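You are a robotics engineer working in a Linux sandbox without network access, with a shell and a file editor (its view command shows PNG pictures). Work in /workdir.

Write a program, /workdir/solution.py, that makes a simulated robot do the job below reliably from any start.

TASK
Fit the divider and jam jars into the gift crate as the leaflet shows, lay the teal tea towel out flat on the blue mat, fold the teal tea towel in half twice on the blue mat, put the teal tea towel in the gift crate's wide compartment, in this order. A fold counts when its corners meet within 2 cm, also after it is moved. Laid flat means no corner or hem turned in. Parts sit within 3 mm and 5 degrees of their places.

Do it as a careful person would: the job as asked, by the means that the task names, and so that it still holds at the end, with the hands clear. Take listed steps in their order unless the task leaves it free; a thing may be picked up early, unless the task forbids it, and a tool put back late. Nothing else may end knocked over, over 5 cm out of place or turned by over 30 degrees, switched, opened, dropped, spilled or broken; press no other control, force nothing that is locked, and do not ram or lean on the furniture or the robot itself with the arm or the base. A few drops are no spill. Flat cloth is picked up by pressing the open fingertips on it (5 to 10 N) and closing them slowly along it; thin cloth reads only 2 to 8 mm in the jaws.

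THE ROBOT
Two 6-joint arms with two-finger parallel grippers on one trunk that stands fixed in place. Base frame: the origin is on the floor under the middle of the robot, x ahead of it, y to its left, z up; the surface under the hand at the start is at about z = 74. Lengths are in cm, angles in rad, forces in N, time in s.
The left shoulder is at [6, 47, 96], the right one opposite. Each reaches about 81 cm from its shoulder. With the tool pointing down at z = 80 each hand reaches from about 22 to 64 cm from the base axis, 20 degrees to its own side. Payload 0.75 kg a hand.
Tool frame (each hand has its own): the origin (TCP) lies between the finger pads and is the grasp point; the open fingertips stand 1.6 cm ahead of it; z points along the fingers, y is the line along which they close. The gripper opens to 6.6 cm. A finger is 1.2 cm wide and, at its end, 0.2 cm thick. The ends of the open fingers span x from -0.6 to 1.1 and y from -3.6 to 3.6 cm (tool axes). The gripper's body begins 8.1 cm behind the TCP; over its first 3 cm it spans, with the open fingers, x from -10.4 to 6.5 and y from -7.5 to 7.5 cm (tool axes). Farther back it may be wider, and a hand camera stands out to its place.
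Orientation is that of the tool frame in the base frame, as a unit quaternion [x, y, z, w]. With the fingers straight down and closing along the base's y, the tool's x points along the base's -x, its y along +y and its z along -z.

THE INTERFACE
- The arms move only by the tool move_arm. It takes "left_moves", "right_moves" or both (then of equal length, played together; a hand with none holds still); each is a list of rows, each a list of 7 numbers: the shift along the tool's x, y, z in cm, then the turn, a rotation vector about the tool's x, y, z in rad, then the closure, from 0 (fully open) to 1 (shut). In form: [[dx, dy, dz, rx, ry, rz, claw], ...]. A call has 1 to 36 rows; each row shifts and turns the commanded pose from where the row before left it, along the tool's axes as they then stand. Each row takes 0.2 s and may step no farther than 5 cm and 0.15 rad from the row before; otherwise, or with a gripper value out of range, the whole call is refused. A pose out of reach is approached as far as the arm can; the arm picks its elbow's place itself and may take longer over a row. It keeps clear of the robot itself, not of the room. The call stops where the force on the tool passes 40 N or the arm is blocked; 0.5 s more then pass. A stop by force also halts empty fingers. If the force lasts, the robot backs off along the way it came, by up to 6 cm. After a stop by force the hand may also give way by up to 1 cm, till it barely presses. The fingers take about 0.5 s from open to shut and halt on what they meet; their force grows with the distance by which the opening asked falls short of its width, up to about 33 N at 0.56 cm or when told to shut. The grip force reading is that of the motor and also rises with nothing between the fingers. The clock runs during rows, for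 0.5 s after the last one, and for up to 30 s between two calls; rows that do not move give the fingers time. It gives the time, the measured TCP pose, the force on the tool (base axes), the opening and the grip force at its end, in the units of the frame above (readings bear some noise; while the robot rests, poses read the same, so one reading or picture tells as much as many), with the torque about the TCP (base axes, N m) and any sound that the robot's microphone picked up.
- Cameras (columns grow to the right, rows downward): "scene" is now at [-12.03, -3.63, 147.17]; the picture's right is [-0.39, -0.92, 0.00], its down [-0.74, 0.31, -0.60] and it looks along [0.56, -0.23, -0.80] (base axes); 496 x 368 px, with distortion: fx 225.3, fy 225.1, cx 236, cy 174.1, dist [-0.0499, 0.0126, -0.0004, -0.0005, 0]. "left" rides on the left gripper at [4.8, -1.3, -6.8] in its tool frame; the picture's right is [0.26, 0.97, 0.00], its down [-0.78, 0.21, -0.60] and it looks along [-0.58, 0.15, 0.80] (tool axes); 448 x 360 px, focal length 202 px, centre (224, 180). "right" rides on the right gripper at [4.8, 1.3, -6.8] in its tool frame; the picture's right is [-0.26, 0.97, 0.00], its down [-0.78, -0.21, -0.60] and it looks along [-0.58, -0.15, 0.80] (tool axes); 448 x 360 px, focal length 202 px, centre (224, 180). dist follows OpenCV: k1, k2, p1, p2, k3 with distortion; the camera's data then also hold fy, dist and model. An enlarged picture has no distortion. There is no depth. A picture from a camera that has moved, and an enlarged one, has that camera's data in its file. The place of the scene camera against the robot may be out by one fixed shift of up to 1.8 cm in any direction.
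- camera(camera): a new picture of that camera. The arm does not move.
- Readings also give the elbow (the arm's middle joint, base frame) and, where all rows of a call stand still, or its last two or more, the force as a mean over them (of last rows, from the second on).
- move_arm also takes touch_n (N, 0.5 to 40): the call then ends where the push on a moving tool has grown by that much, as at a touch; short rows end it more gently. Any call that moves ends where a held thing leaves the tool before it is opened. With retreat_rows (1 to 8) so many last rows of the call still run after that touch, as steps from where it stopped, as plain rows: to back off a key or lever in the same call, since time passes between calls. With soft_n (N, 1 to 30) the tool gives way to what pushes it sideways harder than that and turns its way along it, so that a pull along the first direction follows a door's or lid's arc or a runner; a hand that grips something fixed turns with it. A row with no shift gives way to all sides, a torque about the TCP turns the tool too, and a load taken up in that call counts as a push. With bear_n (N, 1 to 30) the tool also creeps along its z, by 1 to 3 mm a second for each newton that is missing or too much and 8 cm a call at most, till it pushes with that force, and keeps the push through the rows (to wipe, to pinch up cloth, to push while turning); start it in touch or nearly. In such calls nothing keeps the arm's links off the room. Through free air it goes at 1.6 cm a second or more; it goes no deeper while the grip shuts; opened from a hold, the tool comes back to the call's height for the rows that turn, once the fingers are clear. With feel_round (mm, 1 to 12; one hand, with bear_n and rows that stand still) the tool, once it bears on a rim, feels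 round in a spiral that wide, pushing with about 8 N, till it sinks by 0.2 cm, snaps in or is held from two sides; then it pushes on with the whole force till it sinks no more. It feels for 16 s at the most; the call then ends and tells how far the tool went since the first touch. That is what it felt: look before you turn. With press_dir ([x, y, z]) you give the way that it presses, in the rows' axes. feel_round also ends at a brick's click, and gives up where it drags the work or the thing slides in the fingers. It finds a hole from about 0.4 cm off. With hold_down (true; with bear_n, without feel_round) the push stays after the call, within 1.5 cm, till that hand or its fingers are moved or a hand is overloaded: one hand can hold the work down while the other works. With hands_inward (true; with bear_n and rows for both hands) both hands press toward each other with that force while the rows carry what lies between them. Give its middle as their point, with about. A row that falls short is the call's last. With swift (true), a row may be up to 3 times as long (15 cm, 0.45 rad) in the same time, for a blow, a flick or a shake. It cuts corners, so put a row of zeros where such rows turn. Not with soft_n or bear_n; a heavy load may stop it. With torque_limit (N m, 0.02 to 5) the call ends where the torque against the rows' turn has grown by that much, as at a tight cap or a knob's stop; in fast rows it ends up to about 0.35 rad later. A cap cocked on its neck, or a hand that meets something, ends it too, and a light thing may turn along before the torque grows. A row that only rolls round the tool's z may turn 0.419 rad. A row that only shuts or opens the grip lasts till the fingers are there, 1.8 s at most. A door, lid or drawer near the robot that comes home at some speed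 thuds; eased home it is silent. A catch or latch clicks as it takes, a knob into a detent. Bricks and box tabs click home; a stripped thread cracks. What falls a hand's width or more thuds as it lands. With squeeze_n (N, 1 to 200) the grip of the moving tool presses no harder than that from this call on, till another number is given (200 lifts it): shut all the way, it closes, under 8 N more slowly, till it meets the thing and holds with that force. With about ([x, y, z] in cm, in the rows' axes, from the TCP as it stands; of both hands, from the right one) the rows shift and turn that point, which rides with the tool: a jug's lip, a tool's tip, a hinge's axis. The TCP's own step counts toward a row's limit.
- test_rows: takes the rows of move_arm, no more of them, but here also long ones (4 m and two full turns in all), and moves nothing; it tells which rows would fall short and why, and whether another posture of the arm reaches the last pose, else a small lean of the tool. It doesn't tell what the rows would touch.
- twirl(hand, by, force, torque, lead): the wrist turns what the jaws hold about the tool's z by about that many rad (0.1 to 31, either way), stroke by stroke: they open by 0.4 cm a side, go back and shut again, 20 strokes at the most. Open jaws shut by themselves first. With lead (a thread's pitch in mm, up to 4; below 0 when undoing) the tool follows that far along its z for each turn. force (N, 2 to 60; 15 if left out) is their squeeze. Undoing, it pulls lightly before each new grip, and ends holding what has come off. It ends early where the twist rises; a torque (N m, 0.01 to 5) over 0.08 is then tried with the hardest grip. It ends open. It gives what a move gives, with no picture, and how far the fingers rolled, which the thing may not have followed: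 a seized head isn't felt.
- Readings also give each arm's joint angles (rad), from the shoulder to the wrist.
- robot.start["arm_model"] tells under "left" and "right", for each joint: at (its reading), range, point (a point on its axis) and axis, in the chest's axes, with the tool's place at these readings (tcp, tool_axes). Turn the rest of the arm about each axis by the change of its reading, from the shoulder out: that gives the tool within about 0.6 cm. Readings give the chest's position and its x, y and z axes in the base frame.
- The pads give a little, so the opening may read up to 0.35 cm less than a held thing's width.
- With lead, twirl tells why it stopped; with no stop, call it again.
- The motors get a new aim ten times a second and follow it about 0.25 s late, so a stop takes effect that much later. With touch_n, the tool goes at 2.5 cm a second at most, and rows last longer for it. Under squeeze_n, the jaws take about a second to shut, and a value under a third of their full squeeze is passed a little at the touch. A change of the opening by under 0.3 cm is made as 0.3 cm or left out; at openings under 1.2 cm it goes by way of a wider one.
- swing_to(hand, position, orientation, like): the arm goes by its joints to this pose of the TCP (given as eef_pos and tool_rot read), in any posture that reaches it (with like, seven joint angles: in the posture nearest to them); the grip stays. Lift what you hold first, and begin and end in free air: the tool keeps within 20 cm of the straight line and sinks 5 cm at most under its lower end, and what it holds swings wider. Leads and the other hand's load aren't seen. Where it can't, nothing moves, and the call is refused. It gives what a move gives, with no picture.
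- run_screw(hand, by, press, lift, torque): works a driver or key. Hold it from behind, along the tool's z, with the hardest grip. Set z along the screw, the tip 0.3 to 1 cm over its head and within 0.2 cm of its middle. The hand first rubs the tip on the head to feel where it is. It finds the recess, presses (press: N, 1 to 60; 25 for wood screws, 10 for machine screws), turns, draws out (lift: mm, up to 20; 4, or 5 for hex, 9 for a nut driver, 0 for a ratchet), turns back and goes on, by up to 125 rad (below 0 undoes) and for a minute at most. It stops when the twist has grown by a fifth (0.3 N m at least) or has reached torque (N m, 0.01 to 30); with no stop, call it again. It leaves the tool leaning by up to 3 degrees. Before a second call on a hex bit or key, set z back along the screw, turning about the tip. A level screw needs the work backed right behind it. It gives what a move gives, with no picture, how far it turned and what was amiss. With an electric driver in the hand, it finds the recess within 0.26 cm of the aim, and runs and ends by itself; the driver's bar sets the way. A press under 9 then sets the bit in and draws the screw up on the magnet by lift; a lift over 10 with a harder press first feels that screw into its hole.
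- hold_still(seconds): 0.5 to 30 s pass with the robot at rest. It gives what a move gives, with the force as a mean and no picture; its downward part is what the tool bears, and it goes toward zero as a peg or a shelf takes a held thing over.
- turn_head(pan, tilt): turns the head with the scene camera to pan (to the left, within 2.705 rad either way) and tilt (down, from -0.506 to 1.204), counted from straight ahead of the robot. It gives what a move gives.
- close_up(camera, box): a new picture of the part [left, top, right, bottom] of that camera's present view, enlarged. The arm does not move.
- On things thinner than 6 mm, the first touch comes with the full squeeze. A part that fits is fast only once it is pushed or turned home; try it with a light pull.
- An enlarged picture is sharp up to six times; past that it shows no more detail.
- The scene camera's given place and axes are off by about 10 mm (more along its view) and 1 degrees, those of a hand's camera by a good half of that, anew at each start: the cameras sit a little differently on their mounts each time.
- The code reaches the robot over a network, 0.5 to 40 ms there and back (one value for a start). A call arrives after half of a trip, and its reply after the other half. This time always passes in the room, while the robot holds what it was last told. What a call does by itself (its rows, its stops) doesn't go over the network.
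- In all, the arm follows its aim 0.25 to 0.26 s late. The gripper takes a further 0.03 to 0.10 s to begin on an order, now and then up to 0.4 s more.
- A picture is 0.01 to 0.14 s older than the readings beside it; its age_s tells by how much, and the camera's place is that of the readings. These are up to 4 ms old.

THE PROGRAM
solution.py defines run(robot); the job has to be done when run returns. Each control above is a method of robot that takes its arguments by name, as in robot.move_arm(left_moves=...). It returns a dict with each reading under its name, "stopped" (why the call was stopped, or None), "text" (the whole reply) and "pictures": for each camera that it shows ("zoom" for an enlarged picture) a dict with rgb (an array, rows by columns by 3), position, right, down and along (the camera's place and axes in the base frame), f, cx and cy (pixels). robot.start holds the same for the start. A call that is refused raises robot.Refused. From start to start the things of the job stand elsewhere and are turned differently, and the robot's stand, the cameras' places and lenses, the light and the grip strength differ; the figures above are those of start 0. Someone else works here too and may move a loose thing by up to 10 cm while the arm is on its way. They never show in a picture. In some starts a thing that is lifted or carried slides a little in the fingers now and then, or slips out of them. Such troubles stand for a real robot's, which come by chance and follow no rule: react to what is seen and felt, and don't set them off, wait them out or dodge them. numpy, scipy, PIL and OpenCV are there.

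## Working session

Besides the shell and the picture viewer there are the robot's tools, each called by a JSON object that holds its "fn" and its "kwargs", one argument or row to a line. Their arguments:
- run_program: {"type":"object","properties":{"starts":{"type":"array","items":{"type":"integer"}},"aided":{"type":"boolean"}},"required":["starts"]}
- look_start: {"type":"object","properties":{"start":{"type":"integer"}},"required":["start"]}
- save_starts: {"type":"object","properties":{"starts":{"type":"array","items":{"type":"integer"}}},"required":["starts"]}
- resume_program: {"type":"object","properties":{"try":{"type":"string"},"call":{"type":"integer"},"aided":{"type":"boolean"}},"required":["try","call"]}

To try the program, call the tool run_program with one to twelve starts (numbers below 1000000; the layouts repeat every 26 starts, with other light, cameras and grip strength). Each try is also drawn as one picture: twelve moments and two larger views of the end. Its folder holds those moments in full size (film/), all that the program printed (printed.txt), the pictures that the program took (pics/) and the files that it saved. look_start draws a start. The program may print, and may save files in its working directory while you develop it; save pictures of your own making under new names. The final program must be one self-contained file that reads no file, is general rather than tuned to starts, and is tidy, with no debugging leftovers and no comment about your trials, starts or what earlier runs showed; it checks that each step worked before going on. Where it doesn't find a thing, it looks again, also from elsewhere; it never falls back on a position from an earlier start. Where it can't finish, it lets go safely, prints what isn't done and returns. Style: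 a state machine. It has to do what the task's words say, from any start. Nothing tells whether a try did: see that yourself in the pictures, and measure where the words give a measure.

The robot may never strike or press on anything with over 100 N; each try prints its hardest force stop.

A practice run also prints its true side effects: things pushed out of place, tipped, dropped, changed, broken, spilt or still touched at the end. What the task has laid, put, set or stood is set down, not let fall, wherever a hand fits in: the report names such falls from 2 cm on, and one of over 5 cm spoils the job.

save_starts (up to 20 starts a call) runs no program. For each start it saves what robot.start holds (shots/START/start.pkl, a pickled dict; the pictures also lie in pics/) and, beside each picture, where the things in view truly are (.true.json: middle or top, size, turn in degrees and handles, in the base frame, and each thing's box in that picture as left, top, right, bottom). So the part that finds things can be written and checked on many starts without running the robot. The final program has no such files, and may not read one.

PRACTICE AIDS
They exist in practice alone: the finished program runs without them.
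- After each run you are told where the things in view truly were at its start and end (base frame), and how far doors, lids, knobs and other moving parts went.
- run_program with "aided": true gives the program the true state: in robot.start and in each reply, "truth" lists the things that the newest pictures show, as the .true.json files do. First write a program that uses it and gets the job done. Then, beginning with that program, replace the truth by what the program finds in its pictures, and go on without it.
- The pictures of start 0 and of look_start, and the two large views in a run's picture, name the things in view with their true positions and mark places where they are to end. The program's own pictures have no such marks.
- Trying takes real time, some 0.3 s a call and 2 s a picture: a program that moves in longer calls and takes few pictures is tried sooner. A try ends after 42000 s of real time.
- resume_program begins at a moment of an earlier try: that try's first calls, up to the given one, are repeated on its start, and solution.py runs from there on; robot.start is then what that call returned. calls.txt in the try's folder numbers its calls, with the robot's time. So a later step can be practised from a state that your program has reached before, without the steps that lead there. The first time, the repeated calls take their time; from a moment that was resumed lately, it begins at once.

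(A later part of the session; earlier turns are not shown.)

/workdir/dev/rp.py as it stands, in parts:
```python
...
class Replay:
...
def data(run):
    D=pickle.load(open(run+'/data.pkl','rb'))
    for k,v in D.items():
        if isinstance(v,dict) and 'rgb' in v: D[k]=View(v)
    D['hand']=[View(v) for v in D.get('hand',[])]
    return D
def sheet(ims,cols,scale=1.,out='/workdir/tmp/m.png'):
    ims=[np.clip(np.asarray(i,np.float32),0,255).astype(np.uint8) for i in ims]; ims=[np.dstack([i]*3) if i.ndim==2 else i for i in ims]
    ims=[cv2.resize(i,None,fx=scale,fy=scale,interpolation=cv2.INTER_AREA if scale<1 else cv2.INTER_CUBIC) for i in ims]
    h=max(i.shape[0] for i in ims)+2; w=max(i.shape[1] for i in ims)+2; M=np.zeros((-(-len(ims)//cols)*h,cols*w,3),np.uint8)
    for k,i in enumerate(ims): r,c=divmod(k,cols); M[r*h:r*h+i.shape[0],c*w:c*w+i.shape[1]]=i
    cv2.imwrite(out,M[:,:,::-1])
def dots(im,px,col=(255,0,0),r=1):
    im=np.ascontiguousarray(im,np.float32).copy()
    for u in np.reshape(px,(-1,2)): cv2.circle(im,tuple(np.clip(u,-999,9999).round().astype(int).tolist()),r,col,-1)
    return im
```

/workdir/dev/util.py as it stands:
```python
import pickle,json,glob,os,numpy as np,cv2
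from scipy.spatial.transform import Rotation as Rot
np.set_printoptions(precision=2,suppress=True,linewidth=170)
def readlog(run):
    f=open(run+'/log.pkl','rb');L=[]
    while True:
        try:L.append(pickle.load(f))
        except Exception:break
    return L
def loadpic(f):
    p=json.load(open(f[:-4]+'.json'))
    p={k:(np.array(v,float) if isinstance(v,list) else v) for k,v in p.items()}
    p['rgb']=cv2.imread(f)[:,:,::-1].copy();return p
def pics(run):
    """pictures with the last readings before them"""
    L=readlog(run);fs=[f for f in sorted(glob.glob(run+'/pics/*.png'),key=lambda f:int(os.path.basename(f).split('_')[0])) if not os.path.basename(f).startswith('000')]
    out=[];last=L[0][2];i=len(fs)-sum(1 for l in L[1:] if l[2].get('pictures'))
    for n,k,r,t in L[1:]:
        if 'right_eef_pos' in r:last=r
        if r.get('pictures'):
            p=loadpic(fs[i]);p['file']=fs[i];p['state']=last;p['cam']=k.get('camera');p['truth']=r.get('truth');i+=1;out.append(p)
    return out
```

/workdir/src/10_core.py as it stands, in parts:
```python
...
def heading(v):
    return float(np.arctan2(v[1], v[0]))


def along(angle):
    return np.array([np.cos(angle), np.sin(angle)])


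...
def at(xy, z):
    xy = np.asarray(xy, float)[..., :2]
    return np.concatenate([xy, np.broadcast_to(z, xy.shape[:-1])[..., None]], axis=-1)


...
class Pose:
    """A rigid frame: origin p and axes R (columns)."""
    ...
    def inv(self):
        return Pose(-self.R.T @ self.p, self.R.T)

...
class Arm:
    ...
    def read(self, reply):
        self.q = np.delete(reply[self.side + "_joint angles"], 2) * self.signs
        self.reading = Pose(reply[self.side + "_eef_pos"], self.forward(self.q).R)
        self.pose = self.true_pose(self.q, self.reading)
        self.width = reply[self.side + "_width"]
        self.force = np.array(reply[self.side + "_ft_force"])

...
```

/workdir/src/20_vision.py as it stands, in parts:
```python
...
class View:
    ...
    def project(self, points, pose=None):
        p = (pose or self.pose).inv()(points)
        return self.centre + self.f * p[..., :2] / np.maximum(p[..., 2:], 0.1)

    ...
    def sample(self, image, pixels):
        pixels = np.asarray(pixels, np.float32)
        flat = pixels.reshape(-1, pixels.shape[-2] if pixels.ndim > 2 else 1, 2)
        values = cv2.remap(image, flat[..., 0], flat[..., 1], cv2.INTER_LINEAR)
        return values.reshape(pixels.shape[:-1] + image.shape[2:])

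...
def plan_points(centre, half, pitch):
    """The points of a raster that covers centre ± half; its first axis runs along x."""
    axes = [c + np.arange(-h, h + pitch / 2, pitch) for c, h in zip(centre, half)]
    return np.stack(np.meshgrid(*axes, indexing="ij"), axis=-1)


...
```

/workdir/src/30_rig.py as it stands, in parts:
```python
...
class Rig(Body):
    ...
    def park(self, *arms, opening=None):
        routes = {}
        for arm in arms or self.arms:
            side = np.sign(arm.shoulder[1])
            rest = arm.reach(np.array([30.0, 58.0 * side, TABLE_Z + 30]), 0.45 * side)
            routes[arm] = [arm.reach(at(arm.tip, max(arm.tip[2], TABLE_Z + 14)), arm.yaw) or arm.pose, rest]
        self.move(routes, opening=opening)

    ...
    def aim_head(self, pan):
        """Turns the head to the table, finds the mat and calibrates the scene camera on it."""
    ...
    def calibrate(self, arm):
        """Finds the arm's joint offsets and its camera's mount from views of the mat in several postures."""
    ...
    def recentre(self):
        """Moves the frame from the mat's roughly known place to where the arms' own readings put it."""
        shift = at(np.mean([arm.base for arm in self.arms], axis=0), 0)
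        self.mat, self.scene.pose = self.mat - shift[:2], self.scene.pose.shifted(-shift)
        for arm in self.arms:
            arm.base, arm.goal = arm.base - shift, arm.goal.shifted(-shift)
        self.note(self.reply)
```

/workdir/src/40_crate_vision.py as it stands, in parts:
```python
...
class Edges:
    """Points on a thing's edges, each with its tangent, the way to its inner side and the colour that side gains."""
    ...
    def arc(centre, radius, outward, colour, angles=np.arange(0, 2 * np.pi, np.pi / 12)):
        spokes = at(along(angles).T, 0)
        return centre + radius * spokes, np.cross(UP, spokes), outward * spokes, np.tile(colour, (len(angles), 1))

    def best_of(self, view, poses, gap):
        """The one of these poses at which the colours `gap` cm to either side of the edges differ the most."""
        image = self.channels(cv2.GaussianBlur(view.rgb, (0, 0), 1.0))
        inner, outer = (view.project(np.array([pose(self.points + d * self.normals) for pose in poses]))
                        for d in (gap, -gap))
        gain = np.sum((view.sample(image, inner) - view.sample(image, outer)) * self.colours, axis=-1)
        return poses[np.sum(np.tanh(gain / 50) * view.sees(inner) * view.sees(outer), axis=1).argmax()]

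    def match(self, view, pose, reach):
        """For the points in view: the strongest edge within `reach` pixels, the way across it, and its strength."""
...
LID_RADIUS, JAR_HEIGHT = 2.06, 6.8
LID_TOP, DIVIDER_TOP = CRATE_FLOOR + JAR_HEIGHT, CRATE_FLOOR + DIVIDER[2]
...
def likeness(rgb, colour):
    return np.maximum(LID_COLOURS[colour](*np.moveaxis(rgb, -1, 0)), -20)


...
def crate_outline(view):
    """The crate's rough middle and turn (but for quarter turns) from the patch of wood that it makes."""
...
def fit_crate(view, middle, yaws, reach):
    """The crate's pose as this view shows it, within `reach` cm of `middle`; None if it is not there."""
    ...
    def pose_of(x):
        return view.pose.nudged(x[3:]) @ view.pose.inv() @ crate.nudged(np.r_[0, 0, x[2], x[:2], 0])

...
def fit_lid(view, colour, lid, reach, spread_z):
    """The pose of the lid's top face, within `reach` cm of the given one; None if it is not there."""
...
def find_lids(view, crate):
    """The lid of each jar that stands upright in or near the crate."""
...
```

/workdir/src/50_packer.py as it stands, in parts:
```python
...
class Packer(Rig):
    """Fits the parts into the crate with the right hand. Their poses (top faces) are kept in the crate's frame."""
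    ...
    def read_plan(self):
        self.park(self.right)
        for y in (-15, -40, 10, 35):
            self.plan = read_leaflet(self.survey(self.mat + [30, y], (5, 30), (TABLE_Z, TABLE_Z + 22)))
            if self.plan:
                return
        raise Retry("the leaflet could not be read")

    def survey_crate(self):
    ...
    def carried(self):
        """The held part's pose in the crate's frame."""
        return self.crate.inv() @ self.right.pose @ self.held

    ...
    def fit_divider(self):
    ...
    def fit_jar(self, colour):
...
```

{"fn": "run_program", "kwargs": {
  "starts": [0,4003],
  "aided": true
}}

```text
start 0: the program ran to its end; ended at 126 s after 79 calls; force stops 0; side effects: jc rhubarb is still touched; picture: runs/082_start0/film.png
truly, at the start (base frame, cm): crate divider middle [51.5, -46.5, 77.0], turned 170.0 degrees; strawberry jam jar middle [39.1, -49.0, 78.0], turned 170.0 degrees; quince jam jar middle [44.8, -54.3, 78.0], turned 170.0 degrees; gooseberry jam jar middle [40.6, -40.1, 78.0], turned 170.0 degrees; rhubarb jam jar middle [47.7, -37.0, 78.0], turned 170.0 degrees; blackberry jam jar middle [46.2, -45.6, 78.0], turned 170.0 degrees; teal tea towel middle [45.3, 19.8, 75.5], its own corners [[56.1, 5.2, 74.1], [66.2, 19.0, 74.1], [25.9, 18.1, 74.1], [34.6, 8.8, 74.1]], 37% lying open; blue mat top [45.0, -7.0, 74.0], turned -90.0 degrees; gift crate's wide compartment top [45.5, -45.5, 74.6], turned 170.0 degrees; gift crate middle [49.0, -46.1, 76.1], turned 170.0 degrees
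truly, at the end (base frame, cm): crate divider middle [57.1, -47.6, 77.0], turned 174.0 degrees; strawberry jam jar middle [40.5, -49.0, 78.0], turned 169.0 degrees; quince jam jar middle [46.1, -54.5, 78.0], turned 169.0 degrees; gooseberry jam jar middle [42.2, -40.2, 78.0], turned 170.0 degrees; rhubarb jam jar middle [30.6, -58.2, 102.7], turned 65.0 degrees; blackberry jam jar middle [47.7, -45.8, 78.0], turned 170.0 degrees; teal tea towel middle [45.3, 19.8, 75.5], its own corners [[56.1, 5.2, 74.1], [66.2, 19.0, 74.1], [25.9, 18.1, 74.1], [34.6, 8.8, 74.1]], 37% lying open; blue mat top [45.0, -7.0, 74.0], turned -90.0 degrees; gift crate's wide compartment top [47.0, -45.7, 74.6], turned 169.0 degrees; gift crate middle [50.5, -46.4, 76.1], turned 169.0 degrees
cell [0. 0.] [112.97  93.64  84.45]
cell [0. 0.] [387.78 317.05 295.42]
cal left 9 0.2971267136825303 [-0.55  0.04 -0.09  1.54  0.07  1.19] [ 0.55 -0.51 -0.02]
cell [-2.  0.] [378.68 328.23 292.  ]
cal right 9 0.24318241206003677 [-0.02  0.05 -0.19 -0.16  1.29  1.96] [ 0.85 -0.46 -0.07]
['red', 'yellow', 'green', 'pink', 'purple'] ['red', 'yellow', 'green', 'purple', 'pink'] 47
   crate 0.99 [ 0.02 -0.05 -0.04]
   take 1.12 [-0.03 -0.06 -0.1 ] None
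   crate 0.44 None
   tilted [-7.24 -0.03  3.87] [-22.9   1.    0.6]
   slid [-7.81 -0.12  3.49] [-25.6  -0.5   5.2]
   straight [-7.89 -0.17  3.18] [17.   2.5  0.2]
     seat [-8.12 -0.16  7.55] [2.6 0.4 5. ]
     seat [-8.14 -0.11  6.97] [0.9 0.7 5.7]
     seat [-8.16 -0.07  6.24] [2.1 1.  6.5]
     seat [-8.17  0.02  5.66] [ 0.9 -0.4  6.4]
     seat [-8.19  0.08  5.47] [0.3 0.5 9.1]
DIV (array([-6.59, -0.48,  5.43]), 0.07614064834350219)
pink
   take 4.25 [ 0.05 -0.1  -0.09] None
RETRY the jar does not show in the fingers
END {'red': array([20.6 , 15.03]), 'yellow': array([14.05, 14.05]), 'green': array([20.59, -4.51]), 'purple': array([ 14.15, -10.72])} 79 125.8
crate [-6.71 -0.08  3.  ] 0 5; straw [9.32 4.46 4.  ] 0 0; quinc [2.77 8.79 4.  ] 0 0; goose [ 9.33 -4.5   4.  ] 0 1; rhuba [17.28 15.38 28.7 ] 1 -104; black [ 2.86 -0.05  4.  ] 0 1;

start 4003: the program ran to its end; ended at 78 s after 52 calls; force stops 0; side effects: none; picture: runs/082_start4003/film.png
truly, at the start (base frame, cm): crate divider middle [42.4, -44.3, 77.0], turned -66.0 degrees; strawberry jam jar middle [51.3, -53.2, 78.0], turned -66.0 degrees; quince jam jar middle [52.6, -45.5, 78.0], turned -66.0 degrees; gooseberry jam jar middle [43.1, -56.9, 78.0], turned -66.0 degrees; rhubarb jam jar middle [36.5, -52.8, 78.0], turned -66.0 degrees; blackberry jam jar middle [44.6, -49.2, 78.0], turned -66.0 degrees; teal tea towel middle [43.6, 19.4, 75.5], its own corners [[57.0, 7.0, 74.1], [64.3, 22.5, 74.1], [24.9, 14.0, 74.1], [35.2, 6.5, 74.1]], 37% lying open; blue mat top [45.0, -7.0, 74.0], turned -90.0 degrees; gift crate's wide compartment top [44.9, -49.8, 74.6], turned -66.0 degrees; gift crate middle [43.4, -46.6, 76.1], turned -66.0 degrees
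truly, at the end (base frame, cm): crate divider middle [42.4, -44.3, 77.0], turned -66.0 degrees; strawberry jam jar middle [51.3, -53.2, 78.0], turned -66.0 degrees; quince jam jar middle [52.6, -45.5, 78.0], turned -66.0 degrees; gooseberry jam jar middle [43.1, -56.9, 78.0], turned -66.0 degrees; rhubarb jam jar middle [36.5, -52.8, 78.0], turned -66.0 degrees; blackberry jam jar middle [44.6, -49.2, 78.0], turned -66.0 degrees; teal tea towel middle [43.6, 19.4, 75.5], its own corners [[57.0, 7.0, 74.1], [64.3, 22.5, 74.1], [24.9, 14.0, 74.1], [35.2, 6.5, 74.1]], 37% lying open; blue mat top [45.0, -7.0, 74.0], turned -90.0 degrees; gift crate's wide compartment top [44.9, -49.8, 74.6], turned -66.0 degrees; gift crate middle [43.4, -46.6, 76.1], turned -66.0 degrees
cell [0. 2.] [123.66  88.88  85.38]
cell [-2.  0.] [407.37 293.55 289.6 ]
cal left 9 0.3162285110605012 [-0.18  0.09 -0.03  0.48  3.85  1.42] [ 2.28 -1.4  -0.  ]
cell [0. 2.] [426.83 327.66 308.38]
cal right 9 0.3288129871358966 [-0.23  0.05 -0.12  0.5  -0.97 -2.27] [ 0.6  -1.55 -0.  ]
['red', 'yellow', 'green', 'pink', 'purple'] ['red', 'yellow', 'green', 'purple', 'pink'] 47
RETRY the divider is not where it was
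END {'red': array([20.29, 15.02]), 'yellow': array([13.95, 14.11]), 'green': array([20.34, -4.53]), 'purple': array([ 13.79, -10.63]), 'pink': array([ 13.84, -14.11])} 52 78.5
crate [-2.51  0.02  3.  ] 0 0; straw [9.24 4.53 4.  ] 0 0; quinc [2.74 8.85 4.  ] 0 0; goose [ 9.29 -4.46  4.  ] 0 0; rhuba [ 2.86 -8.83  4.  ] 0 0; black [2.86 0.04 4.  ] 0 0;
```

```bash
cd /workdir; ls runs/082_start0/pics | tail -12; ls runs/082_start4003/pics | tail -4; cat > tmp/v.py <<'E'
exec(open('/workdir/dev/rp.py').read())
L=lambda f:cv2.imread(f)[:,:,::-1]
a=sorted(glob.glob('runs/082_start0/pics/*.png'))[-8:-2]; b=sorted(glob.glob('runs/082_start4003/pics/*.png'))[-3:-2]
print(a,b); sheet([L(f) for f in a+b],4,1)
E
python3 tmp/v.py
```

```text
083_zoom.json
083_zoom.png
084_zoom.json
084_zoom.png
086_right.json
086_right.png
092_right.json
092_right.png
095_zoom.json
095_zoom.png
096_zoom.json
096_zoom.png
061_zoom.json
061_zoom.png
062_zoom.json
062_zoom.png
['runs/082_start0/pics/059_right.png', 'runs/082_start0/pics/066_right.png', 'runs/082_start0/pics/083_zoom.png', 'runs/082_start0/pics/084_zoom.png', 'runs/082_start0/pics/086_right.png', 'runs/082_start0/pics/092_right.png'] ['runs/082_start4003/pics/059_right.png']
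```

View /workdir/tmp/m.png

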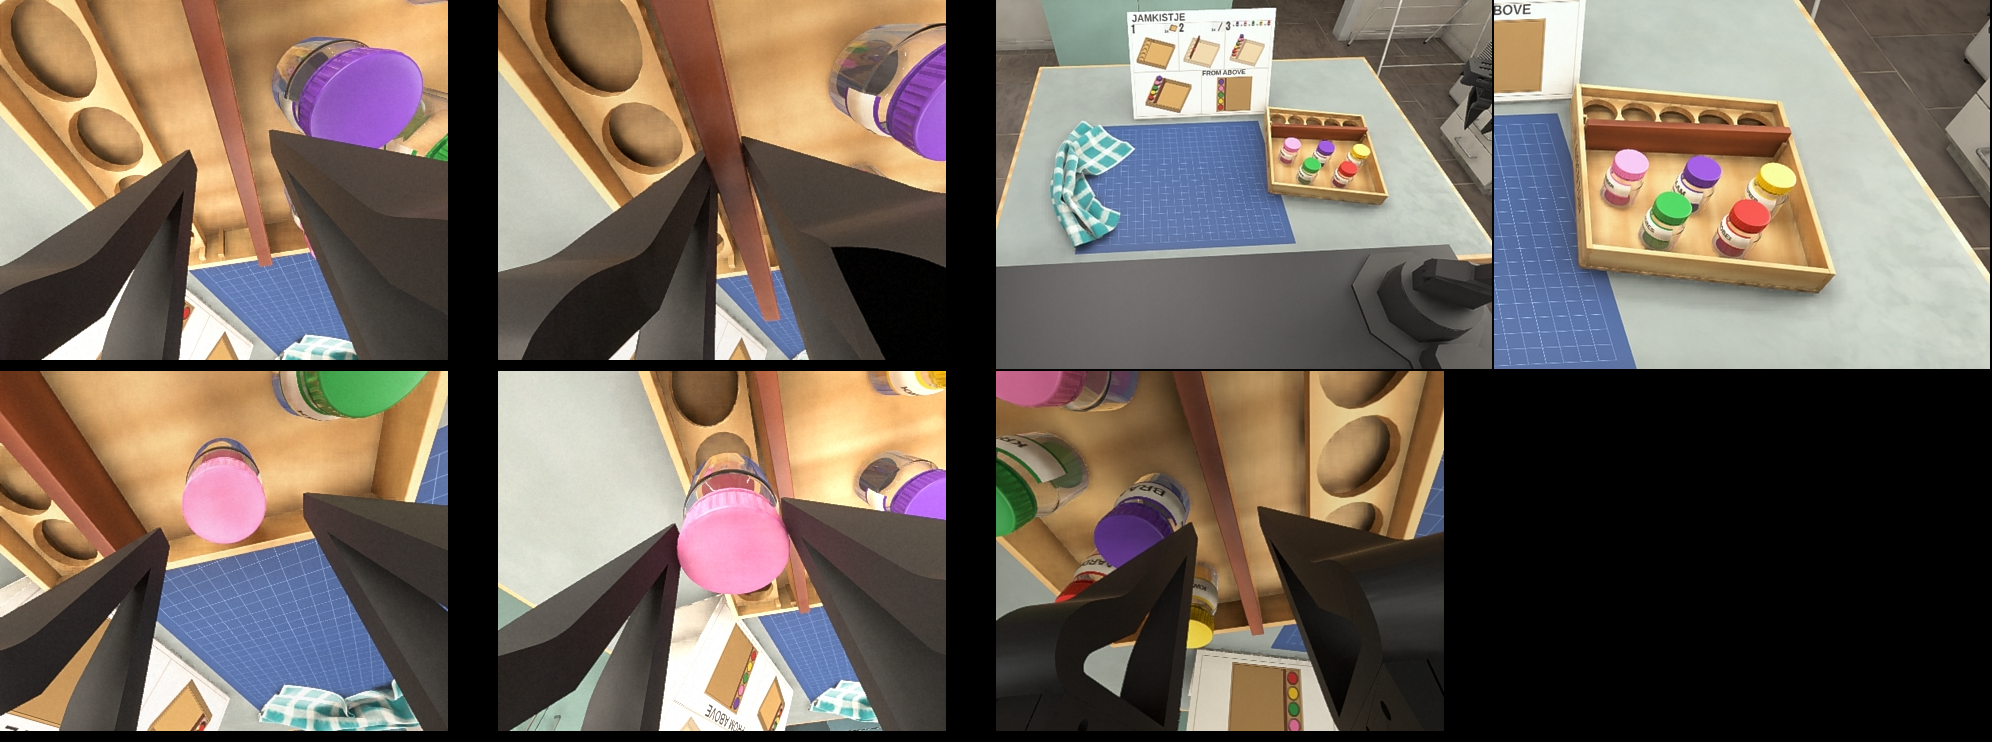

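```bash
cd /workdir; cat > tmp/v.py <<'E'
exec(open('/workdir/dev/rp.py').read())
ims=[]
_m=Edges.match; _f=Edges.fit
def fit(s,view,pose_of,spread,reaches):
    P,sh=_f(s,view,pose_of,spread,reaches)
    if view.rgb.shape[1]==448:
        pts,px,way,st=s.match(view,P,2)
        im=view.rgb*(0.5+0.5*view.clear[...,None]); im=cv2.resize(im,None,fx=2,fy=2,interpolation=cv2.INTER_CUBIC)
        im=dots(im,2*view.project(P(pts))+.5,(0,255,255),1); im=dots(im,2*px[st>8]+.5,(0,255,0),1); im=dots(im,2*px[st<=8]+.5,(255,0,0),2); ims.append(im); print('fit',len(pts),sh,P.p-pose_of(np.zeros(len(spread))).p)
    return P,sh
Edges.fit=fit
for run in ('runs/082_start0','runs/082_start4003'):
    r=Replay(run); g=Packer(r); g.park(opening=6.6); g.aim_head(-0.05)
    for a in g.arms: g.calibrate(a); g.park(a)
    g.recentre(); g.read_plan(); g.survey_crate()
    _n=g.note
    def note(rep):
        _n(rep)
        if g.held is not None and g.right.width<2: print(r.n,'foot',g.carried([0,0,-4.8]),'ends z',g.carried([[0,-13.4,-4.8],[0,13.4,-4.8]])[:,2],g.right.force)
        return rep
    g.note=note
    try:
        g.fit_divider(); g.survey_crate(); g.fit_jar('pink')
    except (Retry,End) as e: print(e)
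print(len(ims)); sheet([ims[k] for k in (0,2,4,5)],2,1)
E
python3 tmp/v.py | grep -v "^cell\|^cal"
```

```text
fit 66 0.6515151515151515 [-0.1   0.02 -0.02]
fit 109 0.9908256880733946 [ 0.22  0.15 -0.08]
   crate 0.99 [ 0.02 -0.05 -0.04]
   take 1.12 [-0.03 -0.06 -0.1 ] None
53 foot [-2.17 -0.14  3.42] ends z [3.46 3.38] [-2.7  1.2 -9.7]
54 foot [-6.24 -0.03  3.71] ends z [3.67 3.74] [-23.2   1.2   2.7]
fit 23 0.4380952380952381 [-0.02  0.01 -0.07]
   crate 0.44 None
56 foot [-7.24 -0.03  3.87] ends z [3.86 3.88] [-22.9   1.    0.6]
   tilted [-7.24 -0.03  3.87] [-22.9   1.    0.6]
57 foot [-7.81 -0.12  3.49] ends z [3.5  3.48] [-25.6  -0.5   5.2]
   slid [-7.81 -0.12  3.49] [-25.6  -0.5   5.2]
58 foot [-7.89 -0.17  3.18] ends z [3.21 3.15] [17.   2.5  0.2]
   straight [-7.89 -0.17  3.18] [17.   2.5  0.2]
59 foot [-8.25 -0.18  2.75] ends z [2.81 2.69] [2.6 0.4 5. ]
     seat [-8.12 -0.16  7.55] [2.6 0.4 5. ]
60 foot [-8.27 -0.13  2.17] ends z [2.21 2.13] [0.9 0.7 5.7]
     seat [-8.14 -0.11  6.97] [0.9 0.7 5.7]
61 foot [-8.29 -0.08  1.44] ends z [1.48 1.4 ] [2.1 1.  6.5]
     seat [-8.16 -0.07  6.24] [2.1 1.  6.5]
62 foot [-8.3   0.    0.86] ends z [0.9  0.82] [ 0.9 -0.4  6.4]
     seat [-8.17  0.02  5.66] [ 0.9 -0.4  6.4]
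63 foot [-8.33  0.06  0.67] ends z [0.71 0.63] [0.3 0.5 9.1]
     seat [-8.19  0.08  5.47] [0.3 0.5 9.1]
fit 41 0.6585365853658537 [ 0.   -0.06  0.19]
   take 4.25 [ 0.05 -0.1  -0.09] None
fit 31 0.5483870967741935 [-0.06 -0.14  0.18]
the jar does not show in the fingers
fit 70 0.42857142857142855 [-0.32  0.25  0.  ]
the divider is not where it was
6
```

View /workdir/tmp/m.png

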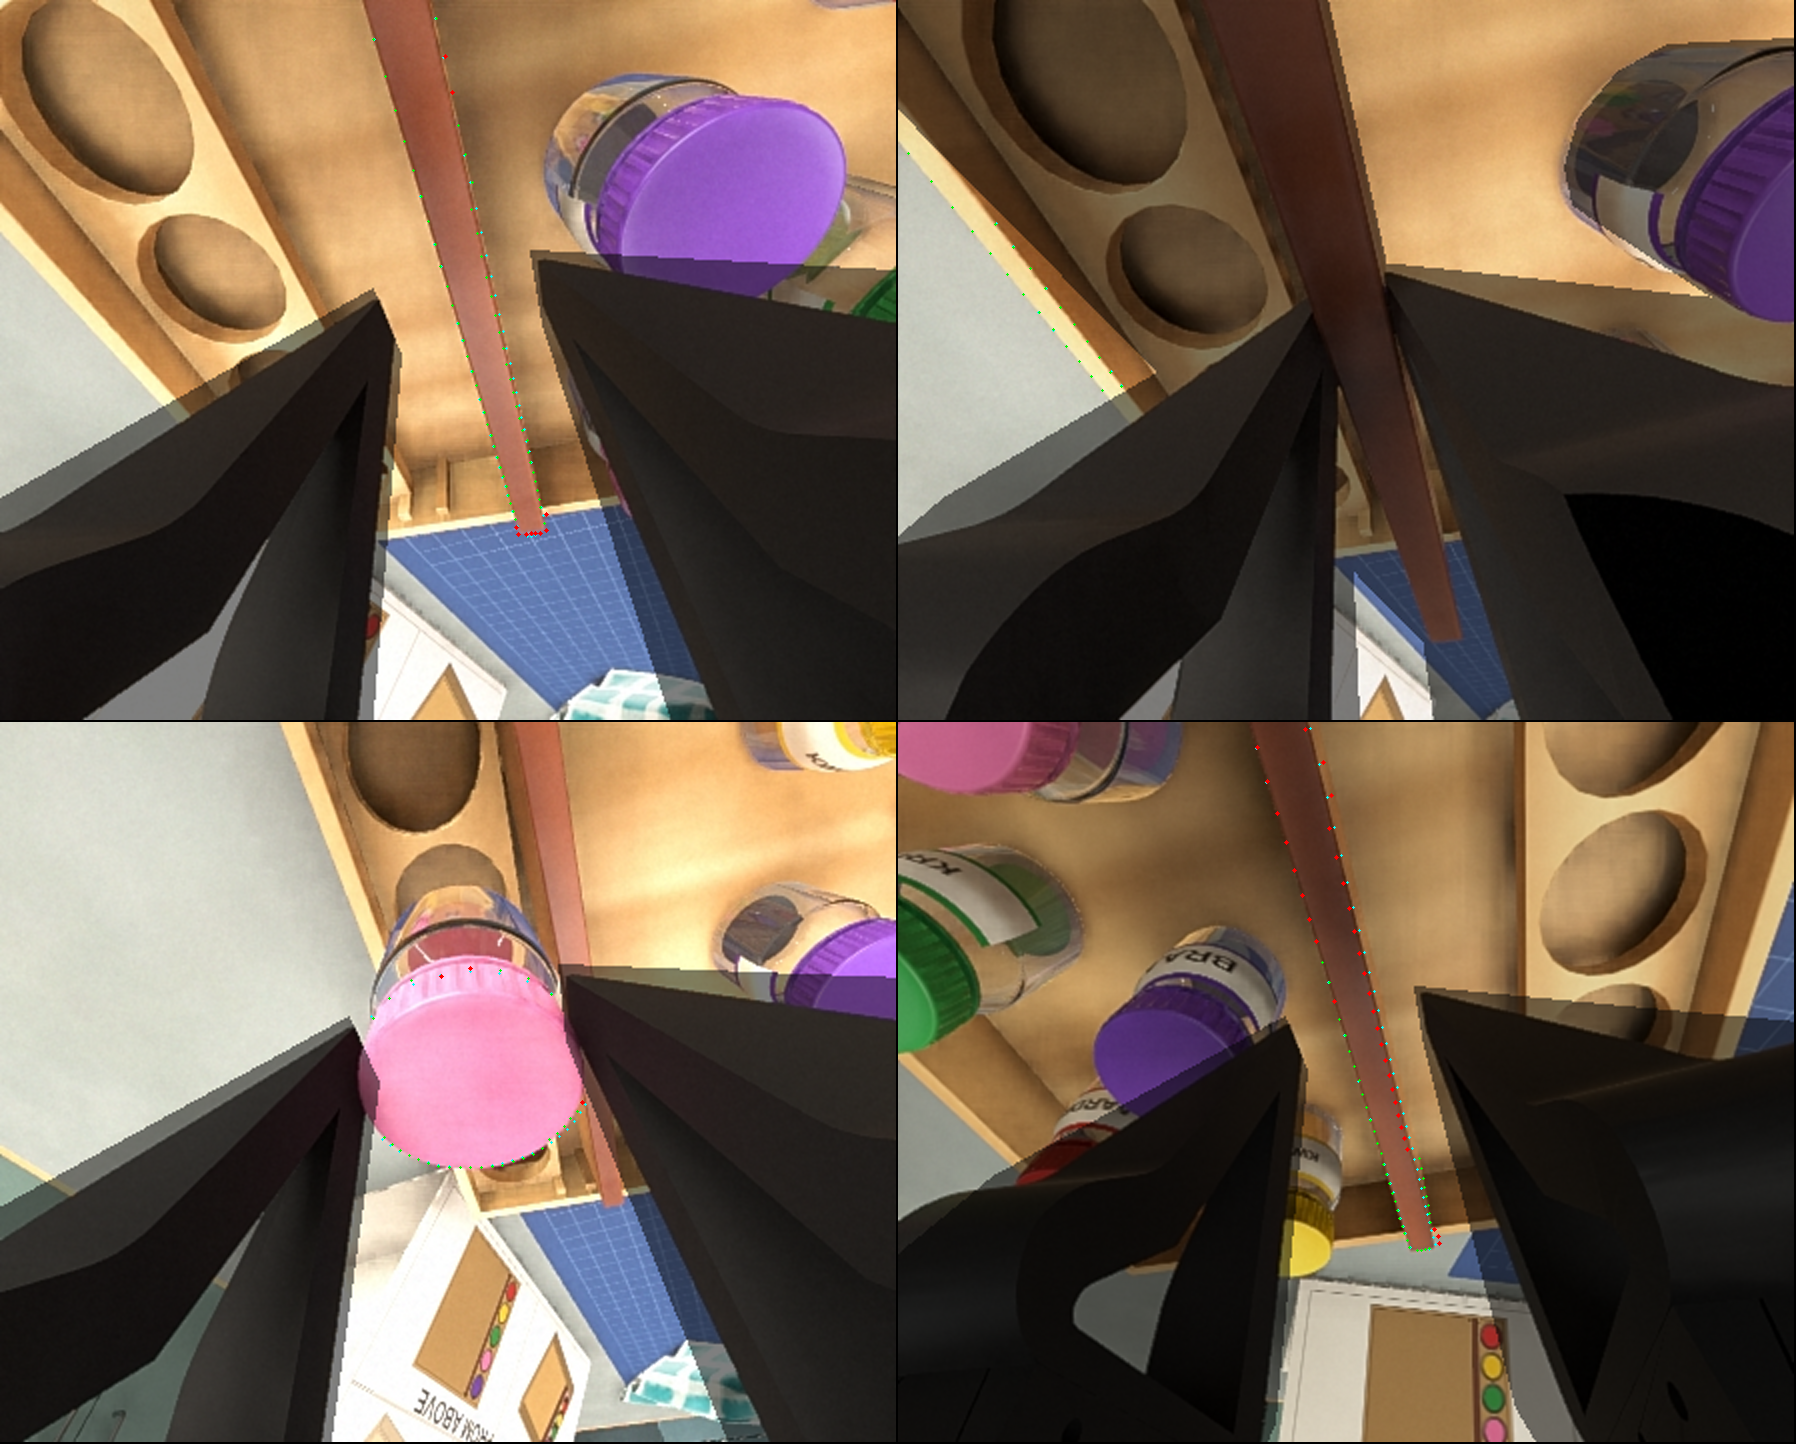

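```bash
cd /workdir; cat > tmp/v.py <<'E'
exec(open('/workdir/dev/rp.py').read())
ims=[]
for run in ('runs/078_start209','runs/078_start4003'):
    D=data(run)
    for v,t in zip(D['hand'],D['tags']):
        if t[0]=='held' or t[0].startswith('over q') or t[0].startswith('over r') or t[0].startswith('over st'):
            if t[0]!='held': col={'q':'yellow','s':'red','r':'pink'}[t[0][5]]; xy={'q':(2.8,8.8),'s':(9.3,4.5),'r':(2.8,-8.8)}[t[0][5]]
            C=Pose(t[1],t[2]); L=fit_lid(v,col,C@Pose(at(xy,LID_TOP)),.9,.05)
            if L is None: print('none',t[0],col); continue
            c=v.project(L.p).astype(int); im=cv2.resize(v.rgb,None,fx=3,fy=3,interpolation=cv2.INTER_CUBIC)
            a=np.arange(0,6.3,.2)
            for r,z,k in((2.06,0,(0,255,255)),(2.15,-1.2,(0,255,0))): im=dots(im,3*v.project(L(at(r*along(a).T,z)))+1,k,1)
            ims.append(im[max(0,3*c[1]-260):3*c[1]+150,max(0,3*c[0]-190):3*c[0]+190])
sheet(ims,4,1)
E
python3 tmp/v.py
```

```text
(no output)
```

View /workdir/tmp/m.png

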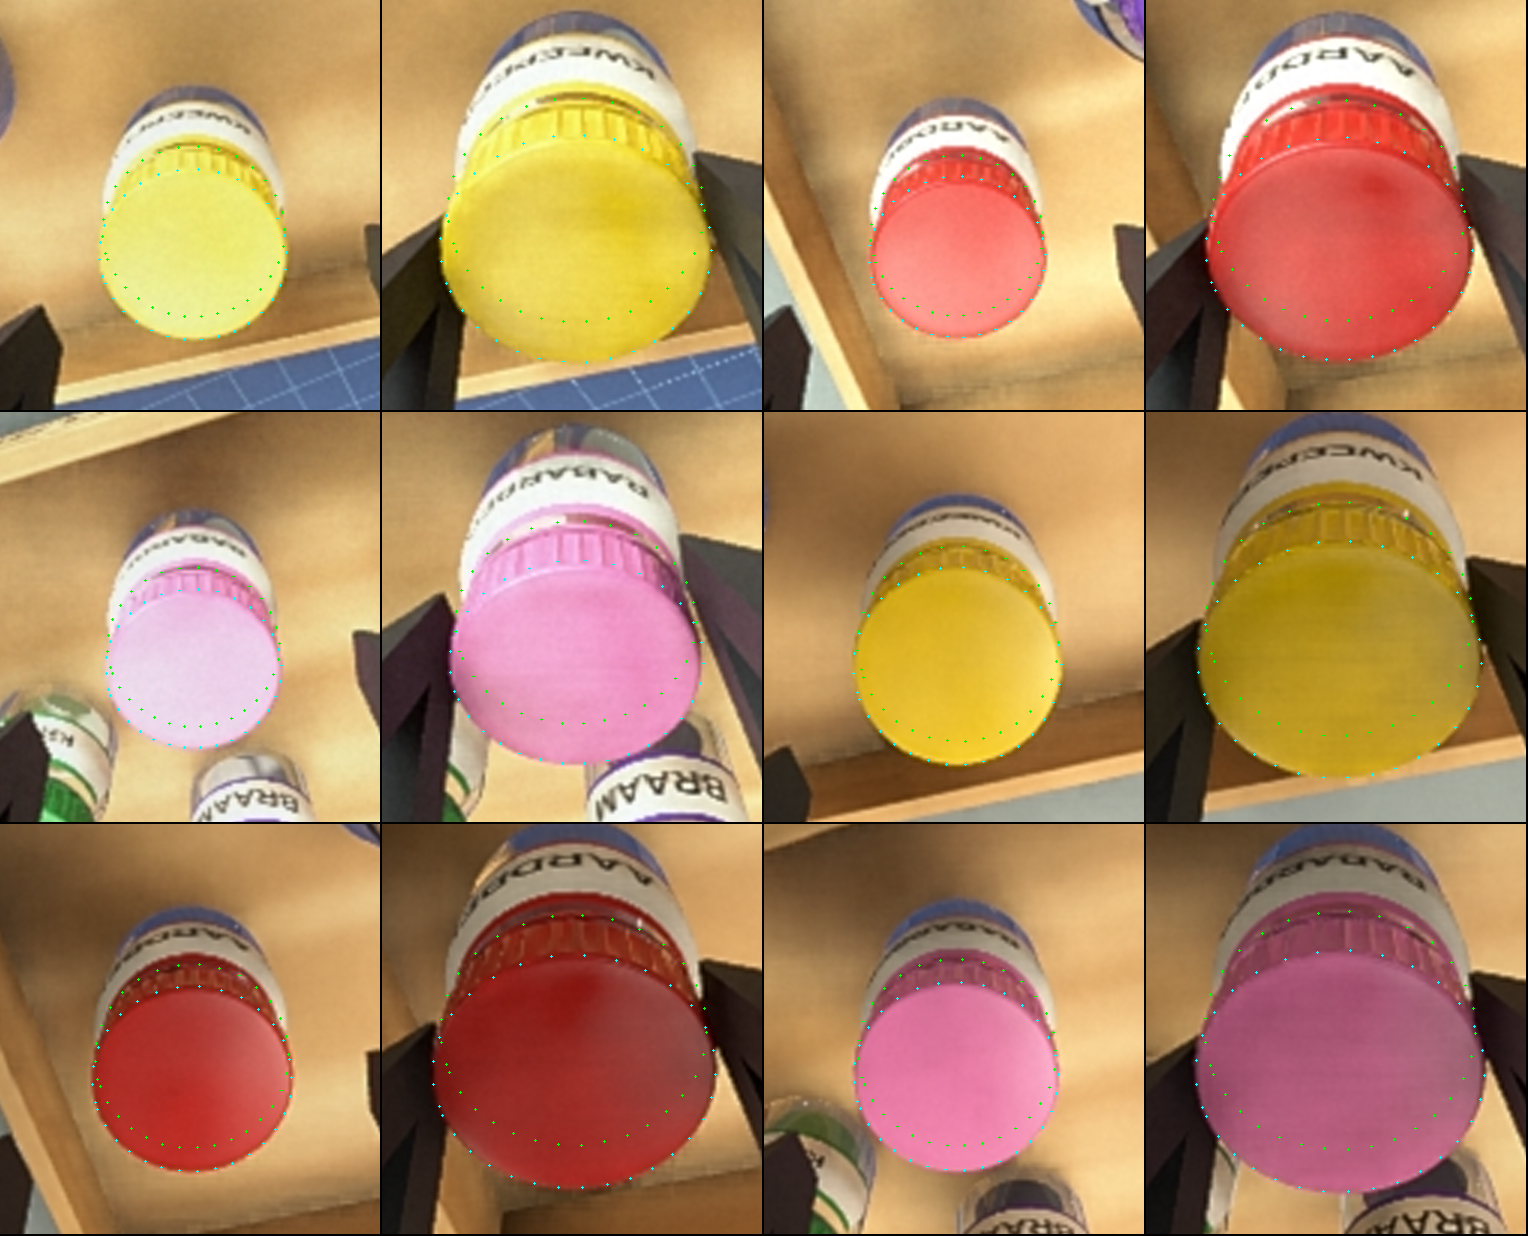

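```bash
cd /workdir; cat > tmp/v.py <<'E'
exec(open('/workdir/dev/rp.py').read())
old=fit_lid
def mk(span):
  def new(view, colour, lid, reach, spread_z):
    away = heading(-lid.inv()(view.pose.p))
    edges = Edges([Edges.arc(np.zeros(3), LID_RADIUS, -1, (1,), away + np.linspace(-span, span, 40))], lambda rgb: likeness(rgb, colour))
    edges.channels=lambda rgb: np.dstack([likeness(rgb, colour)]*2); edges.colours=np.tile([.5,.5],(40,1))
    shifts = plan_points((0, 0), (reach, reach), 0.12).reshape(-1, 2)
    lid = edges.best_of(view, [lid @ Pose(at(xy, 0)) for xy in shifts], 0.15)
    pose, share = edges.fit(view, lambda x: lid @ Pose(x), np.array([0.3, 0.3, spread_z]), (4, 2, 2))
    face = view.sample(view.rgb, view.project(pose(at(plan_points((0, 0), (1.2, 1.2), 0.3), 0))))
    new.sh.append(share)
    return pose if share > 0.55 and likeness(face, colour).mean() > 15 else None
  new.sh=[]
  return new
true={'red':(9.3,4.5),'green':(9.3,-4.5),'yellow':(2.8,8.8),'pink':(2.8,-8.8),'purple':(2.8,0)}
Ds=[data(r) for r in sorted(glob.glob('runs/076_start*'))+['runs/078_start209','runs/078_start4003']]
for D in Ds:
    o=crate_outline(D['all']); D['C']=fit_crate(D['crate'],o[0],o[1]+np.add.outer(np.arange(4)*np.pi/2,np.linspace(-.06,.06,5)).ravel(),1.6)
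for name,f in(('old',old),('1.5',mk(1.5)),('1.7',mk(1.7))):
    fit_lid=f; E=[]
    for D in Ds:
        L=find_lids(D['crate'],D['C']); E+=[D['C'].inv()(L[c].p)[:2]-true[c] if c in L else (9,9) for c in true]
    E=np.linalg.norm(E,axis=1); print(name,np.percentile(E,[50,90,97,100]),np.sort(getattr(f,'sh',[0]))[:5])
E
python3 tmp/v.py
```

```text
old [0.12 0.18 0.19 0.23] [0]
1.5 [0.11 0.19 0.23 0.27] [0.9  0.95 0.95 0.95 1.  ]
1.7 [0.11 0.19 0.22 0.26] [0.9  0.9  0.93 0.97 0.97]
```

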